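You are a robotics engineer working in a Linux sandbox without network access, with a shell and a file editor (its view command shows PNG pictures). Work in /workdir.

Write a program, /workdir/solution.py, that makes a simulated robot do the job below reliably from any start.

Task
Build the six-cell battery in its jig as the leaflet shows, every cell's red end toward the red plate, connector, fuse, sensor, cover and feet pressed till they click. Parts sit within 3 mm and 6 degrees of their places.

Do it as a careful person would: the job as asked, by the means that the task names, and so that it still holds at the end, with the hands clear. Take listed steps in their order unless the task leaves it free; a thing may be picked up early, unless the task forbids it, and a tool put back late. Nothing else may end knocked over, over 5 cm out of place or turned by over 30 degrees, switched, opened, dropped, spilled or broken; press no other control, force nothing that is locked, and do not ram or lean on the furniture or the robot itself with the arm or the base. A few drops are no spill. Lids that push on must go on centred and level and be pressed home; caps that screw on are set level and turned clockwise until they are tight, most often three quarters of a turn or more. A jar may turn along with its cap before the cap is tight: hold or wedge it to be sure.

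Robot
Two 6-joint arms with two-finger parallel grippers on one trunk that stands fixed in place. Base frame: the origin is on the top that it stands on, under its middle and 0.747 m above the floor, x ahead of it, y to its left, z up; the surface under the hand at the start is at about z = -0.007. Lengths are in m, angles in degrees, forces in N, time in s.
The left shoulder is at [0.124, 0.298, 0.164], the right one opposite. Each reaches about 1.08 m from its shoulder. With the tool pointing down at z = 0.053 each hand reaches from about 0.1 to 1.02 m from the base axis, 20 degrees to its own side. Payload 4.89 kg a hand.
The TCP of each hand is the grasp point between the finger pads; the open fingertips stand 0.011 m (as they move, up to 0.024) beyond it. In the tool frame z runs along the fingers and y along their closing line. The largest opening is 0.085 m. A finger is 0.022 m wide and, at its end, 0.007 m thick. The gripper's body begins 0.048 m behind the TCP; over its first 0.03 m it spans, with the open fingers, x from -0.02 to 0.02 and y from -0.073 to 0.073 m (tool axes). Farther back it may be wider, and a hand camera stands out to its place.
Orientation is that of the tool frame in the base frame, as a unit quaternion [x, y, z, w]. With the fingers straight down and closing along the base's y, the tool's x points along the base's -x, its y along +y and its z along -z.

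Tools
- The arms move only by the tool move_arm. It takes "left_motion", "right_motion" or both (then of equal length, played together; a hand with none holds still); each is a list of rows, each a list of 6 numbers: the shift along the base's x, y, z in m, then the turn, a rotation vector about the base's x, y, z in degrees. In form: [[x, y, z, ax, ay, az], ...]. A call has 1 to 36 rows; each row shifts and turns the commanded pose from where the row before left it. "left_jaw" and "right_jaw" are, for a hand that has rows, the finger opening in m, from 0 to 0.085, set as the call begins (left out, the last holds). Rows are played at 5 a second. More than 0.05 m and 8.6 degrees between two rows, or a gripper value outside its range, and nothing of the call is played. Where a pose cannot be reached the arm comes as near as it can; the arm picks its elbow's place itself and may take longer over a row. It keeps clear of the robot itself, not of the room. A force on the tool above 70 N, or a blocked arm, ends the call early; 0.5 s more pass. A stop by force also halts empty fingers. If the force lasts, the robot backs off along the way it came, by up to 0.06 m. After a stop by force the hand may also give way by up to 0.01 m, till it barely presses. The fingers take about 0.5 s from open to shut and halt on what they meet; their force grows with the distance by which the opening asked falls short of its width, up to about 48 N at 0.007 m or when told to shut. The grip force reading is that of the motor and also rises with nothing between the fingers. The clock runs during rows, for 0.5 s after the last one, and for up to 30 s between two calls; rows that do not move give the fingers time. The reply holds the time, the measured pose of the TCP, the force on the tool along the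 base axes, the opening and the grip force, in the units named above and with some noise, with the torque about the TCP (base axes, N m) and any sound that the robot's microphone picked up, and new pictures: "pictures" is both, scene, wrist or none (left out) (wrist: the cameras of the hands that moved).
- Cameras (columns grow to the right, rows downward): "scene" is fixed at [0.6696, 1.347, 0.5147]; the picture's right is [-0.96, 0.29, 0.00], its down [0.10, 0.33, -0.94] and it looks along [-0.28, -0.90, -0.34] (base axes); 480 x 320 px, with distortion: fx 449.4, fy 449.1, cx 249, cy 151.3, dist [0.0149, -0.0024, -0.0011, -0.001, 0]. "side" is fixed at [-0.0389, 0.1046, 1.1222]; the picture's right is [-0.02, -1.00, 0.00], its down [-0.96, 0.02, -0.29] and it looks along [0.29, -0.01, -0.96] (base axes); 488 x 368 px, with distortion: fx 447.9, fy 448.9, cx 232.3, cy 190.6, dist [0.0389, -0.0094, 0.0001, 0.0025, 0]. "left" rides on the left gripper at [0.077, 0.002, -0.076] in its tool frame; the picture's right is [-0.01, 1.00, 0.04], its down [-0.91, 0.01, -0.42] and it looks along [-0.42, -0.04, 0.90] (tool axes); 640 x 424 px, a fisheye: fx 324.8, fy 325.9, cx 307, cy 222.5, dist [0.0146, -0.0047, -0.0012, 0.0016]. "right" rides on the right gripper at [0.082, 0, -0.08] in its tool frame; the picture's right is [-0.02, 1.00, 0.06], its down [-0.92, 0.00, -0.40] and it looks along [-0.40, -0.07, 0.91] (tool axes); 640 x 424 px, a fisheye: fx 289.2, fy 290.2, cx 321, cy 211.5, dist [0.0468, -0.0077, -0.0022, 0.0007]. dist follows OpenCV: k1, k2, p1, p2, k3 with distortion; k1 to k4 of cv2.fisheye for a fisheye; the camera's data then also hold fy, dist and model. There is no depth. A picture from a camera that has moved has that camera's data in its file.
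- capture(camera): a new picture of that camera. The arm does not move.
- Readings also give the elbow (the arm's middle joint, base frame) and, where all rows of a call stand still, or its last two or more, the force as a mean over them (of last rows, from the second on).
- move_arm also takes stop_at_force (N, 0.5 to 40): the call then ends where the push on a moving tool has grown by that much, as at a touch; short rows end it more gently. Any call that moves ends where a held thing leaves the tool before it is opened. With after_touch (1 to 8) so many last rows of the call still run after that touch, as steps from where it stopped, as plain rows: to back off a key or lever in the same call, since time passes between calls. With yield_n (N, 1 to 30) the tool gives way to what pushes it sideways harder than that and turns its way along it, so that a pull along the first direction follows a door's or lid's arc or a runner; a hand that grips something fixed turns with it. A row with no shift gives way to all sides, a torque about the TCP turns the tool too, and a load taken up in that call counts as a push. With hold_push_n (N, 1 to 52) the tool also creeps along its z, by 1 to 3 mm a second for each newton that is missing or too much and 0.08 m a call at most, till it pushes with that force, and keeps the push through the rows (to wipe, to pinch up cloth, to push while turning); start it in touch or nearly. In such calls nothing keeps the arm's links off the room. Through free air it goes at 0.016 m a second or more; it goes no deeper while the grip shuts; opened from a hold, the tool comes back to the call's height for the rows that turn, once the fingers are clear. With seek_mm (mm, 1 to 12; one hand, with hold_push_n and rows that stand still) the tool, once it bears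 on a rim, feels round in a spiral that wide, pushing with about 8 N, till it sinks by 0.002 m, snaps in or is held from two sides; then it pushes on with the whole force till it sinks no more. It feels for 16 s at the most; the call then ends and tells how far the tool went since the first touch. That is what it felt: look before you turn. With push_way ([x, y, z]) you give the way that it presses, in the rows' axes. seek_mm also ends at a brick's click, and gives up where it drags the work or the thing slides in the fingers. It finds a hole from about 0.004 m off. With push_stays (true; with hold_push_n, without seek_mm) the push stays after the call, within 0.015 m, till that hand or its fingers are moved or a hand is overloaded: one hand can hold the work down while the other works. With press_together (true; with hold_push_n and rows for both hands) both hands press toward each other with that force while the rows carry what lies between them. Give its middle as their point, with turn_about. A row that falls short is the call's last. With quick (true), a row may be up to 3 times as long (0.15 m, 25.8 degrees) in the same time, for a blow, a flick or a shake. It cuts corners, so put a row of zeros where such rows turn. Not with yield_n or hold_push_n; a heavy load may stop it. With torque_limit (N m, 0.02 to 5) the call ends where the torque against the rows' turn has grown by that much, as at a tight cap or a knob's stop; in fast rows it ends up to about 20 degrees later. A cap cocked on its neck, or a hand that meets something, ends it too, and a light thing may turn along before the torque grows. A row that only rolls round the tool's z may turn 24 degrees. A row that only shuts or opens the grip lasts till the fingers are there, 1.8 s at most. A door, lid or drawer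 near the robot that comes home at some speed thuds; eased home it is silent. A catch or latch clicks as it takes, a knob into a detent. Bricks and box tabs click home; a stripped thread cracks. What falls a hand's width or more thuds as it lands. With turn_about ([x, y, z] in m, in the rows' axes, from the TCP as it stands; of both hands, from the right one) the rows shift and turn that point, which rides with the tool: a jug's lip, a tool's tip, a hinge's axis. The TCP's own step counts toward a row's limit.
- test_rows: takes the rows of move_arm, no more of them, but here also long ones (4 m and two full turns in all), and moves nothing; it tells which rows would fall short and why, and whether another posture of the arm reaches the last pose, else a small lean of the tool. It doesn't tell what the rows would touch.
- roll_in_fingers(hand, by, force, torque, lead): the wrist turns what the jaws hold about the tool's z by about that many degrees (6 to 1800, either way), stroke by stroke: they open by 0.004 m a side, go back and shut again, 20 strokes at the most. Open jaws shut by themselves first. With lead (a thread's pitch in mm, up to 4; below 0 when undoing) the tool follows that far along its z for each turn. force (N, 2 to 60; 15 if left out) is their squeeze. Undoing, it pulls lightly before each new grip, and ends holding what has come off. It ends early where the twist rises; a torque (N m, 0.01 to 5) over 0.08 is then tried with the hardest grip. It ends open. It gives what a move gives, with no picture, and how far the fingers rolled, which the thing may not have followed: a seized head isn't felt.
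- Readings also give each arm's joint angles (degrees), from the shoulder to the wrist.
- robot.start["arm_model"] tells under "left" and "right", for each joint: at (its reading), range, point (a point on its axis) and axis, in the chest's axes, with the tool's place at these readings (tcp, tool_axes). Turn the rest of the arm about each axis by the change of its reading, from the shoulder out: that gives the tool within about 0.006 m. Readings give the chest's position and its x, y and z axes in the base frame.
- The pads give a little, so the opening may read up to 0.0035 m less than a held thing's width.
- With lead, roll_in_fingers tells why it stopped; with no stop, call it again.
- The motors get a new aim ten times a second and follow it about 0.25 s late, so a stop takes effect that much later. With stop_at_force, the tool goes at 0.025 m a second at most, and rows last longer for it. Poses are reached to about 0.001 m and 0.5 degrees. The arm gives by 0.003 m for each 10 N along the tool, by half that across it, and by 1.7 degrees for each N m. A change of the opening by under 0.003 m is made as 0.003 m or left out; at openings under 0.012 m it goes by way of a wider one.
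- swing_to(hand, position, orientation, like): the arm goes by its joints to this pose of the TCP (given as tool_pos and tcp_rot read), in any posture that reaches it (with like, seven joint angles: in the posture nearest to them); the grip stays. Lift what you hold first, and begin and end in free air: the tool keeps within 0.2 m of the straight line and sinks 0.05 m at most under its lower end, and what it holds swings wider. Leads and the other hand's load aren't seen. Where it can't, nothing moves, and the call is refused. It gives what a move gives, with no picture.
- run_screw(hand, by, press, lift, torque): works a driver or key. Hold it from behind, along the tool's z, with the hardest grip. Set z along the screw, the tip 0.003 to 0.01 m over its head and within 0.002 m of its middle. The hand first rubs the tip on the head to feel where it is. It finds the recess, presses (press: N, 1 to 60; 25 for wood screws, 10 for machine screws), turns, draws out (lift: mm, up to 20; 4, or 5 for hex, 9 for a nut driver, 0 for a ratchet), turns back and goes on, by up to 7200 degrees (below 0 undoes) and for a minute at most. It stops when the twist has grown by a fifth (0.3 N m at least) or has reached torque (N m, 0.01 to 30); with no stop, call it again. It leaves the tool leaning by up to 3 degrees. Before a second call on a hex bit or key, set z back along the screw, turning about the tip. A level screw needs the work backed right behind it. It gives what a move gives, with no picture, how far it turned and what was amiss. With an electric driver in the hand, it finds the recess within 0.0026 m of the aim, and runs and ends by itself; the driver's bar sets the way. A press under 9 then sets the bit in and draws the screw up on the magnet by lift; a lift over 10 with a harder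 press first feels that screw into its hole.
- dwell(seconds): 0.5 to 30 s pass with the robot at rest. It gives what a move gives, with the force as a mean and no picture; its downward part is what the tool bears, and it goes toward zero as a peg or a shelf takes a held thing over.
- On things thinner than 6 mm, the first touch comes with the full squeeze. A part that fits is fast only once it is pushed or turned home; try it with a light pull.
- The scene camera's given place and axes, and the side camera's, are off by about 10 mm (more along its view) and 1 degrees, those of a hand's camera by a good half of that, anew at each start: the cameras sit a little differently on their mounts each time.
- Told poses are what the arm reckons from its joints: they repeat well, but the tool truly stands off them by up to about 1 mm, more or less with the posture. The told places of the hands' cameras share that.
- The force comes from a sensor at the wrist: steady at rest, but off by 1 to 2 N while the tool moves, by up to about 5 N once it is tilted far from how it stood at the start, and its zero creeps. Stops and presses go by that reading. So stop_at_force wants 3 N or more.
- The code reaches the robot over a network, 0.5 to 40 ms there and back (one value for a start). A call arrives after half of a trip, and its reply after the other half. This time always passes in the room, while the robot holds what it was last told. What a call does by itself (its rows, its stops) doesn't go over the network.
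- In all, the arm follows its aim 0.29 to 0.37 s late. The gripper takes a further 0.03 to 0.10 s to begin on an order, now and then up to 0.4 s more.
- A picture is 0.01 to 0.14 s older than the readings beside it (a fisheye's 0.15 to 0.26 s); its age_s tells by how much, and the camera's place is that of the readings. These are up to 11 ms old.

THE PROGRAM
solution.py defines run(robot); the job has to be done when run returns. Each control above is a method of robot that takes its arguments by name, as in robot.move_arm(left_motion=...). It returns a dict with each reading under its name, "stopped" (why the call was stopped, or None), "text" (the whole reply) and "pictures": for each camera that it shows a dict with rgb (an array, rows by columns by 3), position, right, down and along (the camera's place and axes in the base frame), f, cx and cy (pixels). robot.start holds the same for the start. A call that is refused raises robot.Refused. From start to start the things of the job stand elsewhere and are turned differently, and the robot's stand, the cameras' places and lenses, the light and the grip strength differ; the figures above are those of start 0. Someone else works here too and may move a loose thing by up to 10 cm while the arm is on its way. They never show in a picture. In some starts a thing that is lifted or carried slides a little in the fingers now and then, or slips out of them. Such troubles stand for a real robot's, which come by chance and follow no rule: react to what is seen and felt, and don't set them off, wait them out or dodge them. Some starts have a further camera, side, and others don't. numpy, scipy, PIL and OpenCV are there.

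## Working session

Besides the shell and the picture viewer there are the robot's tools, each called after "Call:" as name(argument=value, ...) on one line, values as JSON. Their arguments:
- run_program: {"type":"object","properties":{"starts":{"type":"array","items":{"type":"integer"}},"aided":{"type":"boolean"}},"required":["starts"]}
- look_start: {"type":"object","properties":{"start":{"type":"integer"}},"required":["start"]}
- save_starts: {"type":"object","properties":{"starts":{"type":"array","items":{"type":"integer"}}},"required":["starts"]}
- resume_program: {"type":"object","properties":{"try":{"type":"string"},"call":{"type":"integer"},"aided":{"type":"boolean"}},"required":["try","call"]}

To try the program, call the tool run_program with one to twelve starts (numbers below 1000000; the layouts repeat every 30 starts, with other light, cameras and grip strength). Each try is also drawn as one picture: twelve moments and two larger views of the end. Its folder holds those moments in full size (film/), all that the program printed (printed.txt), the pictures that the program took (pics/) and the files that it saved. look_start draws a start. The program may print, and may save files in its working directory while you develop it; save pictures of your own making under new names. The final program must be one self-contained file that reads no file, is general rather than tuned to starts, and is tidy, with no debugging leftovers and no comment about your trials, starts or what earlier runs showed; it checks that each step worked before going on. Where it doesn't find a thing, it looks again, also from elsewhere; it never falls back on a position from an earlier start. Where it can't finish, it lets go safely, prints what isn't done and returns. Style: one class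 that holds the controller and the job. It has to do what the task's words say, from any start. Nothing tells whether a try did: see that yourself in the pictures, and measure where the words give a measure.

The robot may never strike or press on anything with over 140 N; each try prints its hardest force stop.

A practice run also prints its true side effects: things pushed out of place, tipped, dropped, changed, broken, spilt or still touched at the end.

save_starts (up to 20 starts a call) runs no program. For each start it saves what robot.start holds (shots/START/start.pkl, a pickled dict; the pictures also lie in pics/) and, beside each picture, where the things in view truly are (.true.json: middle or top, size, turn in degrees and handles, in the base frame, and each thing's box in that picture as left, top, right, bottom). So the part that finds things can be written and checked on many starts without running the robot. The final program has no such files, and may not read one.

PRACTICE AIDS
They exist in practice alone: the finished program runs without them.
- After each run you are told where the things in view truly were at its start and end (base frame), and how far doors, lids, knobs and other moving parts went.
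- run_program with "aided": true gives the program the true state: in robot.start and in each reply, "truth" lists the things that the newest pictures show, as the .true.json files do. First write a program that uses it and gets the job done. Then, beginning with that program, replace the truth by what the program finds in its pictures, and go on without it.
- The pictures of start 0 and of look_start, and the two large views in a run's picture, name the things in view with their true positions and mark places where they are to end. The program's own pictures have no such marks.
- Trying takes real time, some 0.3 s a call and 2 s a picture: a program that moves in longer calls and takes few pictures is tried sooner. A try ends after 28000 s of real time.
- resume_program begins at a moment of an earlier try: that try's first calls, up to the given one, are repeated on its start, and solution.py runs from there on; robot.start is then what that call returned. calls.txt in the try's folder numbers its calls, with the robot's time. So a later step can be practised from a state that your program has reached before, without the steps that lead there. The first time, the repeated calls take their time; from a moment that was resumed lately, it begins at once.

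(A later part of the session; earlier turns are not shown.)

```bash
cd /workdir && ls && wc -l src/*
```

```text
__pycache__
all_src.py
cal.pkl
cal0.npy
cal2.pkl
cal3.pkl
cases
cs.py
dev.py
ed.py
ev.py
jig0.npy
lg.sh
mk.sh
mkcases.py
mkload.py
mont.py
old
par.sh
pics
probes
rep.sh
runs
rv.py
sc.py
shell0.npy
shots
show.py
sl.py
solution.py
src
start0
t1.py
t2.py
t3.py
t_bench.py
t_dg.py
t_ex.py
t_find.py
t_let.py
t_let2.py
t_let3.py
t_load.py
t_plan.py
t_stress.py
tail.py
truth.py
v
vw.py
   232 src/a_kin.py
   178 src/b_shape.py
   130 src/c_parts.py
   277 src/d_vis.py
   252 src/e_robot.py
   188 src/f_bench.py
   172 src/g_find.py
   141 src/h_plan.py
   302 src/i_job.py
  1872 total
```

```bash
cd /workdir && cat mk.sh tail.py rep.sh lg.sh par.sh ed.py
```

```text
#!/bin/bash
# mk.sh [try call [probe.py]] : dev solution (src + tail); mk.sh final : plain
cd /workdir
if [ "$1" = final ]; then cat src/*.py > solution.py; else
R=None; [ -n "$1" ] && [ "$1" != - ] && R="('$1', $2)"
(cat src/*.py; echo "RESUME = $R"; cat tail.py $3) > solution.py; fi
python -m py_compile solution.py && wc -l solution.py


# ---- development tail
import pickle, time, traceback, sys, glob
np.set_printoptions(precision=1, suppress=True, linewidth=200)
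_LOG = open('log.txt', 'w'); _T0 = time.time(); _S = Record(n=0, t=0.0, views=0, truth={}, B=None)
import re
def L(*a): print('%d %.0fs' % (_S.n, _S.t), re.sub(r'\.(?=[ \]])', '', re.sub(r'\s+', ' ', ' '.join(map(str, a)))).replace('[ ', '[').replace(' ]', ']'), file=_LOG, flush=True)
_print = print
def print(*a, **k):
    if 'file' in k: return _print(*a, **k)
    L('!!', *a); _print(*a)
class Spy:
    def __init__(s, r): s.r = r; s.start = r.start; s.Refused = r.Refused
    def __getattr__(s, name):
        def call(*a, **k):
            r = getattr(s.r, name)(*a, **k); _S.n += 1; _S.t = r.get('time', _S.t)
            if r.get('truth') and r.get('pictures'): _S.truth = r['truth']
            if name == 'test_rows':
                if 'fall short' in r['text']: L('  test', r['text'][:260])
            else:
                h = 'left' if 'left_motion' in k else 'right'
                why = str(r['stopped'] or '').replace('the force on the tool changed by as much as was asked', 'TOUCH').split('; the commanded')[0].split('hand): ')[-1]
                extra = {x: r[x] for x in r if not x.startswith(('left', 'right', 'chest', 'stop')) and x not in ('text', 'time', 'pictures', 'truth', 'head pan, tilt') and r[x]}
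                if extra or why not in ('', 'TOUCH') or 'hold_push_n' in k or (h + '_jaw' in k and not np.any(k[h + '_motion'])) or np.linalg.norm(r[h + '_contact_force']) > 8:
                    L('    ', h[0], ' '.join('%s %g' % (x[-6:], round(v, 4)) for x, v in k.items() if isinstance(v, (int, float))), np.array(r[h + '_tool_pos']) * 1000, 'F', np.array(r[h + '_contact_force']).round(), 'open %.1f/%.0f' % (r[h + '_opening'] * 1000, r[h + '_grasp_force']), why, extra or '')
            return r
        return call
def _true(name, frame):
    c = [t for t in _S.truth if name in t['name']]
    if not c: return ''
    t = min(c, key=lambda t: np.linalg.norm(frame[:3, 3] - t['centre']))
    return 'est-true %s yaw %.0f tilt %s' % ((frame[:3, 3] - t['centre']) * 1000, wrapped(heading(frame[:3, 0]) - t['yaw']), t['tilt'])
def _d(a, b): return np.r_[(b - a)[:3, 3] * 1000, turn_between(a, b)]
def _wrap(name):
    def deco(f):
        old = getattr(BatteryBuilder, name); setattr(BatteryBuilder, name, lambda B, *a, **k: f(B, lambda: old(B, *a, **k), *a)); return f
    return deco
def _state(B):
    d = {k: v for k, v in vars(B).items() if k not in ('robot', 'reply') + _BIG}
    d['parts'] = [altered(p, kind=p.kind.name, views=[]) for p in B.parts]
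    if B.load: d['load'] = altered(B.load, part=[p is B.load.part for p in B.parts].index(True))
    return d
_BIG = ('ground', 'paint', 'fussy', 'surface', 'rays', 'kinds', 'jig_shape', 'footing', 'rim', 'bare')
@_wrap('picture')
def _(B, f, *a):
    v = f(); _S.views += 1; fr = sys._getframe(); names = []
    while fr: names.append(fr.f_code.co_name); fr = fr.f_back
    tag = [n for n in names if hasattr(BatteryBuilder, n) and n not in ('picture', 'look')][0]
    w = altered(v, png=cv2.imencode('.png', v.image.astype(np.uint8))[1], tag=tag, n=_S.n, truth=_S.truth, state=_state(B)); del w.image, w.lit, w.clear
    with open('views.bin', 'ab') as o: pickle.dump(w, o)
    return v
@_wrap('get_bearings')
def _(B, f):
    f(); import zlib; open('big.bin', 'wb').write(zlib.compress(pickle.dumps({k: getattr(B, k) for k in _BIG[:5]}), 1))
    L('scale %.4f level %.1f' % (B.scale, B.level * 1000), 'jig', B.jig[:3, 3] * 1000, '%.1f' % heading(B.jig[:3, 0]), 'offset', B.offset['left'] * 1000)
@_wrap('take_stock')
def _(B, f, *a):
    n = len(B.parts); f(); L('stock', '; '.join('%s %s %.2f' % (p.kind.name[:5], (p.frame[:2, 3] * 1000).astype(int), p.share) for p in B.parts[n:]), 'MISSING', [k for k in B.kinds if B.missing(k)])
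@_wrap('advance')
def _(B, f, part, *a):
    pickle.dump(_state(B), open('state_%d.pkl' % _S.n, 'wb')); L('==', part.kind.name, part.frame[:3, 3] * 1000, 'wall %.0f' % (time.time() - _T0)); return f()
@_wrap('examine')
def _(B, f, part, *a):
    f(); L('  examined up', part.frame[2, :3], _true(part.kind.name, part.frame))
@_wrap('confirm')
def _(B, f, part, *a):
    o = part.frame; f(); L('  confirmed', _d(o, part.frame), _true(part.kind.name, part.frame))
@_wrap('pick')
def _(B, f, p):
    L('  plan', p.hand, 'seat', p.seat, 'w %.0f/%.0f' % (p.width * 1000, p.opening * 1000), 'tilt %.0f>%.0f' % tuple(np.degrees(np.arccos(-min(1, max(-1, (x @ p.grasp)[2, 2])))) for x in (p.part.frame, p.goal)), 'tip', placed(p.grasp, tip_reach(p.width) * EZ) * 1000, p.goal[:3, 3] * 1000); return f()
@_wrap('sight_load')
def _(B, f, v, *a):
    o = B.load.held; r = f(); L('  load', _d(o, B.load.held), 'sup', r and round(r, 2), _true(B.load.part.kind.name, v.tool @ B.load.held)); return r
@_wrap('sight_jig')
def _(B, f, *a):
    r = f(); s = B.fitted('shell'); L('  jig', _d(B.jig, r @ B.jig), 'shell', _d(B.jig, s[0].frame)[[0, 1, 5]] if s else ''); return r
@_wrap('lower')
def _(B, f, goal, *a):
    r = f(); L('  lower', r if r is None else '%.1f' % (r * 1000), 'err', _d(goal, B.tool(B.hand))[:3]); return r
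def run(robot):
    B = _S.B = BatteryBuilder(Spy(robot))
    if RESUME:
        import zlib, shutil
        d = glob.glob('/workdir/runs/%s*' % RESUME[0])[0]; _S.n = RESUME[1]; shutil.copy(d + '/big.bin', '.')
        vars(B).update(pickle.load(open(d + '/state_%d.pkl' % RESUME[1], 'rb'))); vars(B).update(pickle.loads(zlib.decompress(open(d + '/big.bin', 'rb').read())))
        B.kinds, B.jig_shape = part_kinds(B.scale), jig_model(B.scale)
        for p in B.parts: p.kind = B.kinds[p.kind]
        B.bare = B.ground; B.map_battery()
        B.get_bearings = lambda: None
    try: (globals().get('probe') or BatteryBuilder.build)(B)
    except Exception as e: L('EXC', repr(e), [(f.name, f.lineno) for f in traceback.extract_tb(e.__traceback__) if f.name not in ('_', '<lambda>')]); _print('EXC', repr(e))
    T = robot.capture(camera='scene').get('truth') or []; T = T + [t for t in _S.truth if all(np.linalg.norm(np.subtract(t['centre'], u['centre'])) > .003 for u in T)]
    sh = [t for t in T if 'shell' in t['name']]
    if sh and hasattr(B, 'kinds'):
        F = pose(sh[0]['centre'], turn(EZ, sh[0]['yaw'])); out = ['shell %s' % _d(shifted(B.jig, B.kinds['shell'].model.half[2] * EZ), F)[[0, 1, 2, 5]]]
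        for n, k in list(B.kinds.items())[1:]:
            for t in [t for t in T if n in t['name']]:
                p = placed(inverse(F), t['centre']); d = min((p - s[:3, 3] for s in k.seats), key=np.linalg.norm)
                out.append('%s %s y%.0f t%s' % (n[:5], d * 1000, wrapped(t['yaw'] - sh[0]['yaw']), t['tilt']))
        L('FINAL', '; '.join(out))
    L('done wall %.0f cpu %.0f' % (time.time() - _T0, time.process_time()))
#!/bin/bash
# rep.sh RUN : short report of each start of a run
cd /workdir; for d in runs/$1_*; do python - $d <<'P'
import sys,re
t=open(sys.argv[1]+'/log.txt').read(); f=re.search('FINAL (.*)',t); bad=[]
for e in (f.group(1).split('; ') if f else []):
    v=[float(x) for x in re.search(r'\[(.*?)\]',e).group(1).split()]; y=re.search(r' y(-?\d+) t(\d+)',e); yaw,tilt=(int(y.group(1)),int(y.group(2))) if y else (0,0); n=e[:4]
    if max(map(abs,v))>2 or (n!='foot' and min(abs(yaw),999 if n in('cell','cove') else 180-abs(yaw))>4) or (n!='cell' and tilt>4): bad.append(e if max(map(abs,v))<30 else n)
print(sys.argv[1][5:],t.strip().split('\n')[-1],'snaps',t.count("'snap'"),'seeks',t.count('eek_mm'),'picks',t.count(' plan '),'BAD:' if bad else 'ok','; '.join(bad[:5]))
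P
done
#!/bin/bash
# lg.sh run from to : log lines between call numbers (press lines squeezed)
python - "$@" <<'P'
import sys,re,glob
a,b=int(sys.argv[2]),int(sys.argv[3]); out=[]; pr=False
for l in open(glob.glob('/workdir/runs/%s*'%sys.argv[1])[0]+'/log.txt'):
    w=l.split()
    if not a<=int(w[0])<=b: continue
    m=re.match(r'\d+ \d+s +[lr] \[(\S+) (\S+) (\S+)\] F \[(\S+) (\S+) (\S+)\] open \S+ *$',l)
    if m:
        t='%s@%s(%s,%s)'%(m[6],m[3],m[4],m[5])
        if pr: out[-1]+=' '+t
        else: out.append(w[0]+' '+t)
        pr=True; continue
    pr=False
    if '-q' in sys.argv and ('_jaw' in l or 'confirmed' in l or ' jig ' in l): continue
    out.append((w[0]+' '+' '.join(w[2:])).replace('it sank and bears again, or is held from two sides','SANK').replace('tool went since the first touch','went')[:200])
print('\n'.join(out))
P
#!/bin/bash
# usage: par.sh script.py args...  (splits args over 2 procs)
export OMP_NUM_THREADS=1 OPENBLAS_NUM_THREADS=1 OPENCV_FOR_THREADS_NUM=1
f=$1; shift; a=(); b=(); i=0
for x in "$@"; do if ((i++%2)); then b+=($x); else a+=($x); fi; done
(python $f "${a[@]}" 2>&1 & python $f "${b[@]}" 2>&1; wait) | sort -s -n -k1,1
import glob
def _f(a):
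    c=[f for f in sorted(glob.glob('/workdir/src/*.py'))+['/workdir/tail.py'] if a in open(f).read()]; assert len(c)==1,(a,c); return c[0]
def sub(a,b):
    f=_f(a); s=open(f).read(); assert s.count(a)==1,(f,a,s.count(a)); open(f,'w').write(s.replace(a,b))
def put(new,old=None):
    """replace the function/method with the name of new's first def (or old) by new"""
    import re
    new=new.strip('\n')+'\n'; m=re.search(r'^( *)def (\w+)\(',new,re.M); ind=m.group(1); head='\n'+ind+'def '+(old or m.group(2))+'('
    c=[f for f in sorted(glob.glob('/workdir/src/*.py')) if head in open(f).read()]; assert len(c)==1,(head,c)
    s=open(c[0]).read(); i=s.index(head)+1; L=s[i:].split('\n'); k=1
    while k<len(L) and (not L[k].strip() or L[k].startswith(ind+' ')): k+=1
    while not L[k-1].strip(): k-=1
    open(c[0],'w').write(s[:i]+new+'\n'.join(L[k:]))
```

```bash
cd /workdir && wc -c src/* && cat src/i_job.py
```

```text
 10855 src/a_kin.py
 10277 src/b_shape.py
  9002 src/c_parts.py
 16027 src/d_vis.py
 15110 src/e_robot.py
 11785 src/f_bench.py
 11346 src/g_find.py
  9965 src/h_plan.py
 17115 src/i_job.py
111482 total

    # ------------------------------------------------------------ handling

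    def pick(self, plan):
        """Takes hold of a part as planned."""
        part, hand = plan.part, plan.hand
        hover = self.hovering(part.frame @ plan.grasp, 0.015)
        wide = self.best_room(hand, hover[None])[0] > 0
        self.confirm(part, self.read(self.picture(hover, hand, WIDEST if wide else plan.opening)))
        relief, grip = widened(self.relief(part), 1), part.frame @ plan.grasp
        spare, spare_open = (headroom(relief, grip, gripper_points(opening)) for opening in (plan.width, plan.opening))
        self.move(hand, [shifted(grip, 0.022 * EZ)], plan.opening, rest=2)
        feel = spare_open + 0.002 if min(spare, spare_open) < 0.0018 else 0
        touch = self.lower(grip, 0.003, feel)
        if touch is not None:
            if touch > 0.003:
                raise RuntimeError(f"a finger landed on something beside the {part.kind.name}")
            part.frame = shifted(part.frame, np.clip(touch + spare_open, -0.002, 0.002) * EZ)
            stretch = (tip_reach(plan.opening) - tip_reach(plan.width)) * grip[2, 2]
            grip = shifted(grip, (touch + stretch + np.clip(spare - 0.0005, 0.0002, 0.0015)) * EZ)
        if feel or touch is not None:
            self.move(hand, [grip])
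        self.move(hand, jaw=plan.width - SQUEEZE, rest=3)
        if not self.holds(plan):
            raise RuntimeError(f"the fingers didn't close on the {part.kind.name}")
        planned = inverse(plan.grasp)
        self.load = altered(plan, held=shifted(planned, (inverse(self.tool(hand)) @ part.frame - planned)[:3, 3] * [1, 0, 1]))

    def sight_load(self, view):
        """Measures how the part sits in the fingers, where it may have slid; most likely that is downward."""
        load, view = self.load, self.read(frame_view(altered(view), self.mount[view.hand], 0))
        if not self.holds(load):
            raise RuntimeError(f"the {load.part.kind.name} has slipped out")
        model = load.part.kind.model
        ends = with_edges(model, np.abs(unit(model.spans) @ load.held[0, :3]) < 0.8)
        view.odd[:], view.sure[:] = np.maximum(view.odd, 0.6), 1
        view = marked(altered(view, rim=self.rim), model, (view.tool @ load.held)[:3, 3], ())
        spread = 1, 0.15, 2, 0.3, min(2, 0.02 / np.abs(load.held[0, :3] * model.half).max()), 0.3

        def fit(shape, start, windows):
            step, support = fit_edges(lambda step: [(view, view.camera, shape, view.tool @ nudged(load.held, start + step), ())], spread, windows)
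            return start + step, support[0]

        slides = (0, 0), (0, 2.5), (0, 5), (3, 0), (-3, 0), (5.5, 0), (-5.5, 0), (8, 0), (-8, 0)
        steps, supports = map(np.array, zip(*[fit(model, (x, 0, z, 0, 0, 0), (4, 3, 2, 1.5)) for x, z in slides]))
        merits = supports + [fit(ends, step, ())[1] for step in steps] + pose_scores(ends, view.tool @ nudged(load.held, steps), [view])[1]
        doubts = np.minimum(0.06 * np.abs(steps[:, 0]), 0.2) + np.maximum(0.02 * steps[:, 2], -0.12 * steps[:, 2])
        load.held = nudged(load.held, steps[np.argmax(merits - doubts)])

    def sight_jig(self, view):
        """Measures the shell's place in the jig; returns the correction for where this arm reckons the jig to be."""
        host = (self.fitted("cover") + self.fitted("shell"))[:1]
        fronts = [(part.kind.model, part.frame) for part in self.parts if part.seat is not None]
        if self.load:
            fronts.append((self.load.part.kind.model, view.tool @ self.load.held))

        def unpack(values):
            return [nudged(self.jig, step) @ inverse(self.jig) for step in (values[:6], np.r_[values[6:8], 0, 0, 0, values[8]])]

        def scene(values):
            error, slide = unpack(values)
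            return [(view, view.camera, self.jig_shape, error @ self.jig, fronts)] + [
                (view, view.camera, part.kind.model, error @ slide @ part.frame, [each for each in fronts if each[1] is not part.frame]) for part in host]

        values, _ = fit_edges(scene, (1, 1, 0.5, 0.15, 0.15, 0.3, 0.3, 0.3, 0.15), (5, 3, 2, 1.5))
        error, slide = unpack(values)
        for part in self.parts:
            if part.seat is not None:
                part.frame = slide @ part.frame
        return error

    def set_down(self, goal):
        """Puts the held part down on the bench at a pose."""
        hand, load = self.hand, self.load
        self.sight_load(self.picture(self.hovering(goal @ inverse(load.held), 0.015)))
        hover, touch = self.aim[hand], self.lower(goal @ inverse(load.held), 0.005, 0.004)
        if touch is not None and touch > 0.006:
            self.move(hand, [hover])
            raise RuntimeError(f"something lies where the {load.part.kind.name} was to go")
        self.load, load.part.frame, load.part.presses = None, goal, 0
        self.move(hand, jaw=load.width + RELEASE, rest=2)
        self.move(hand, [self.hovering(self.aim[hand])], load.opening)

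    def feel_in(self, place, clear, mouth, beyond):
        """Lowers the held part toward its place, and beside it for as long as it lands on a rim.

        Returns the place over which it went deepest, and whether it has entered there.
        """
        hand, touches = self.hand, []
        spots = shifted(place, PECKS @ place[:3, :2].T * (MM, MM, 0))
        for count in range(len(spots) + 1):
            spot = spots[count if count < len(spots) else np.argmin(touches + 0.2 * MM * np.linalg.norm(PECKS, axis=1))]
            above = shifted(spot, (max([clear] + touches) + 0.003) * EZ)
            self.move(hand, [shifted(self.aim[hand], max((above - self.aim[hand])[2, 3], 0) * EZ), above], rest=1)
            touch = self.lower(spot, clear + MM, beyond, ENTRY_FORCE)
            if touch is None or self.clicked or touch < max([mouth] + [each - 0.0045 for each in touches if each < clear + 0.005]):
                return spot, True
            touches.append(touch)
        return spot, touch < np.median(touches) - MM

    def insert(self):
        """Puts the held part into its seat."""
        load, hand = self.load, self.hand
        kind, relief = load.part.kind, widened(self.relief(load.part), 1)
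        entry = -headroom(widened(relief, 4), load.goal, np.vstack([kind.model.corners, kind.model.middles]))
        self.go(hand, self.hovering(load.goal @ inverse(load.held), 0.015))
        self.clicked = False
        for _ in range(2):
            self.move(hand, [shifted(load.goal @ inverse(load.held), (entry + 0.008) * EZ)])
            view = self.picture()
            self.sight_load(view)
            error = self.sight_jig(view)
            load.goal = error @ self.seat_pose(kind, load.seat) @ load.twin
            place = load.goal @ inverse(load.held)
            spare = headroom(relief, inverse(error) @ place, gripper_points(load.width, load.width + RELEASE)) - MM
            drop = max(-spare, 0)
            place, entered = self.feel_in(shifted(place, drop * EZ), entry - drop, max(kind.catch - drop, 0.0024), np.clip(spare, 0, 0.006))
            if entered:
                return self.push_home(shifted(place, -drop * EZ), -spare - MM / 2, error)
            self.rise(entry + 0.008 - drop - (self.aim[hand] - place)[2, 3])
        raise RuntimeError(f"the {kind.name} didn't go into its seat")

    def push_home(self, place, floor, error):
        """Pushes on the held part, which has entered its seat, lets go of it, and presses it if it hasn't clicked.

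        From here on it is never pulled back, as it might take the shell with it.
        """
        load, self.load = self.load, None
        part, kind = load.part, load.part.kind
        part.frame = self.seat_pose(kind, load.seat)
        self.bear_down(place, *((HARDEST_PUSH, max(floor, -0.006)) if kind.catch else (LIGHT_PUSH, max(floor, 0) + MM)))
        self.move(self.hand, jaw=load.width + RELEASE, rest=2)
        self.rise(0.03)
        self.press(part, load.seat, error)

    def press(self, part, seat, error):
        """Feels whether a part is down in its seat, and presses it with the shut fingers till it is or till it clicks."""
        hand, kind = self.hand, part.kind
        frame, proud = self.seat_pose(kind, seat), 0
        if not (kind.catch and self.clicked):
            tops = self.pressing_poses(hand, part, frame, [heading(self.aim[hand][:3, 1]) - 90])
            if not tops:
                raise RuntimeError(f"the {hand} hand can't press the {kind.name}")
            top = error @ tops[0]
            self.move(hand, [shifted(top, 0.024 * EZ)], 0, rest=2)
            proud, part.presses = self.lower(top, 0.009, 0.004), part.presses + 1
            if proud is not None and (-0.0025 if kind.catch else MM) < proud < 0.011:
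                proud = self.bear_down(top, *((HARDEST_PUSH, -0.003) if kind.catch else (2 * LIGHT_PUSH, MM)))
            self.rise(0.012)
        silent = kind.catch and not self.clicked
        if proud is not None and abs(proud) < (0.0012 * (part.presses > 1) if silent else 0.0025):
            if silent:
                print(f"The {kind.name} is pressed right down, but no click was heard.")
            part.frame, part.seat = frame, seat
            self.map_battery()
        self.move(hand, [self.hovering(self.aim[hand], 0.015)])
        if part.seat is None:
            raise RuntimeError(f"the {kind.name} isn't home in its seat")

    def pressing_poses(self, hand, part, frame, headings):
        """Poses, the most upright first, in which a hand's shut fingers bear on a seated part and on nothing else."""
        tools, crown = [], placed(frame, part.kind.crown)
        for (lean, roll), way, shift in itertools.product(((0, 0), (12, 0), (-12, 0), (0, 12), (0, -12), (22, 0), (-22, 0)), headings, (0, 4, -4)):
            axes = turn(EZ, way) @ turn(EY, lean) @ turn(EX, roll) @ DOWN
            corner = np.r_[-np.sign(axes[2, :2].round(2)) * (PAD_WIDTH / 2, PAD_THICKNESS), tip_reach(0)]
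            tools.append(pose(crown - axes @ corner + axes[:, 0] * (MM, MM, 0) * shift, axes))
        tools = np.array(tools)
        free = headroom(widened(self.relief(part), 2), tools, gripper_points(0)) > -MM / 2
        return list(tools[free & (self.ease(hand, tools, 0) > -1)])

    def press_in_place(self, part, seat):
        """Presses home a part that lies in a seat without being held."""
        self.clicked = False
        for hand in (self.hand, OTHER[self.hand]):
            frame = self.seat_pose(part.kind, seat)
            for top in self.pressing_poses(hand, part, frame, heading(frame[:3, 0]) + np.array([0, 180, 90, -90]))[:1]:
                return self.press(part, seat, self.sight_jig(self.picture(self.hovering(top, 0.015), hand, 0.06)))
        raise RuntimeError(f"no hand reaches the {part.kind.name}")

    def hand_over(self):
        """Passes the held part to the other hand, which takes it by its faces."""
        give, take = self.load, self.load.taker
        self.sight_load(self.picture(give.goal @ give.grasp))
        grip = shifted(take.grip, (self.tool(give.hand) @ give.held - give.goal)[:3, 3])
        clear = pose(-0.04 * EZ)
        self.go(take.hand, grip @ clear, take.opening)
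        if not self.move(take.hand, [grip], stop_at_force=TOUCH_FORCE):
            self.move(take.hand, jaw=0, rest=3)
        passed = self.holds(take) and self.holds(give)
        leaves, self.load = (give, altered(take, held=inverse(take.grasp))) if passed else (take, give)
        self.move(leaves.hand, jaw=leaves.width + 0.014, rest=2)
        self.move(leaves.hand, [self.aim[leaves.hand] @ clear @ clear])
        self.hand = self.load.hand
        if not passed:
            raise RuntimeError(f"the other hand didn't get the {give.part.kind.name}")

    def recover(self):
        """Draws the hand up, puts back what it still holds, and looks for what has slipped out."""
        hand, load = self.hand, self.load
        if load and not self.holds(load):
            self.load, load.part.frame = None, self.settled(load.part.kind.model, self.aim[hand] @ load.held)
        with contextlib.suppress(RuntimeError):
            if not self.load:
                self.move(hand, jaw=self.opening(hand) + 0.006, rest=1)
            self.move(hand, [shifted(self.aim[hand], 0.015 * EZ), self.hovering(self.aim[hand], 0.015)])
        if self.load:
            self.put_back()
        elif load and (load.seat is None or np.linalg.norm((load.part.frame - load.goal)[:2, 3]) > 0.01):
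            with contextlib.suppress(RuntimeError):
                self.find_again(load.part, load.part.frame[:3, 3])

    def put_back(self):
        """Puts the held part down where it was taken, else on a free spot, else right below the hand."""
        hand, load = self.hand, self.load
        model, carried = load.part.kind.model, self.aim[hand] @ load.held
        spare = pose(np.array(self.free_spots(load.part, self.relief(load.part))), self.levelled(load.part.kind, carried)[:3, :3])
        for goal in [load.part.frame] * all(part is not load.part for part in self.in_the_way()) + list(self.settled(model, spare)):
            with contextlib.suppress(RuntimeError):
                if self.load and self.holds(load):
                    self.set_down(goal)
        if self.load:
            load.part.frame = self.settled(model, self.aim[hand] @ load.held)
            with contextlib.suppress(RuntimeError):
                self.lower(load.part.frame @ inverse(load.held))
            self.load = None
            with contextlib.suppress(RuntimeError):
                self.move(hand, jaw=load.width + RELEASE, rest=2)
                self.rise(0.05)

    # ------------------------------------------------------------ the job

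    def advance(self, part, stages=(0, 1, 2)):
        """Makes one move with a loose part, or with a neighbour that hems it in."""
        kind = part.kind
        self.examine(part)
        seat = self.seat_under(part) if 0 in stages else None
        if seat is not None and not part.presses and not kind.sign:
            return self.press_in_place(part, seat)
        plan = self.plan(part, part.frame, stages)
        if not plan:
            neighbours = [other for other in self.loose_within(part.frame, kind.model.half + 0.025) if other is not part]
            if seat is not None:
                return self.press_in_place(part, seat)
            if not neighbours or 0 not in stages:
                raise RuntimeError(f"there is no way to take the {kind.name}")
            return self.advance(neighbours[self.chance.integers(len(neighbours))], (1, 2))
        self.failed.append((plan.hand, part.frame @ plan.grasp))
        self.pick(plan)
        place = plan.goal @ inverse(self.load.held)
        if seat is not None and seat == plan.seat and kind.catch > (part.frame - plan.goal)[2, 3] > -kind.catch:
            self.clicked, self.idle = False, self.force()
            return self.push_home(place, -0.003, pose())
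        self.move(self.hand, [shifted(self.aim[self.hand], 0.015 * EZ), self.hovering(self.aim[self.hand], 0.015)])
        if plan.taker:
            self.hand_over()
        if plan.seat is None:
            self.set_down(plan.goal)
        else:
            self.insert()
        self.failed.pop()

    def loose_within(self, frame, half):
        return [part for part in self.parts if part.seat is None and box_gap(placed(part.frame, part.kind.model.points), frame, half).min() < 0]

    def in_the_way(self):
        """The loose parts that lie where the battery is built, or the fingers go beside it."""
        return self.loose_within(self.jig, self.kinds["shell"].model.half + (0.008, 0.018, 0.03))

    def fit(self, name):
        """Fits all parts of a kind, after clearing the jig of others."""
        kind, self.failed = self.kinds[name], []
        for _ in range(14 + 4 * len(kind.seats)):
            if not self.free_seats(kind):
                return
            try:
                strays = sorted(self.in_the_way(), key=lambda part: part.kind is kind)
                part = strays[0] if strays else self.fetch(name)
                self.advance(part, (0, 1, 2) if part.kind is kind else (1, 2))
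            except RuntimeError as trouble:
                print(f"{name}: {trouble}")
                self.recover()
        if self.free_seats(kind):
            raise RuntimeError(f"the {name} couldn't be fitted")

    def build(self):
        """Does the job step by step, draws the hands away, and tells what is left undone."""
        names = [name for step in STEPS for name in step]
        try:
            self.get_bearings()
            while names:
                self.fit(names[0])
                names.pop(0)
        except (RuntimeError, self.robot.Refused) as trouble:
            print(f"Stopping: {trouble}")
        with contextlib.suppress(RuntimeError, self.robot.Refused):
            self.recover()
            self.rise(0.08)
        print("Not fitted: " + ", ".join(names) if names else "The battery is built.")


def run(robot):
    BatteryBuilder(robot).build()
```

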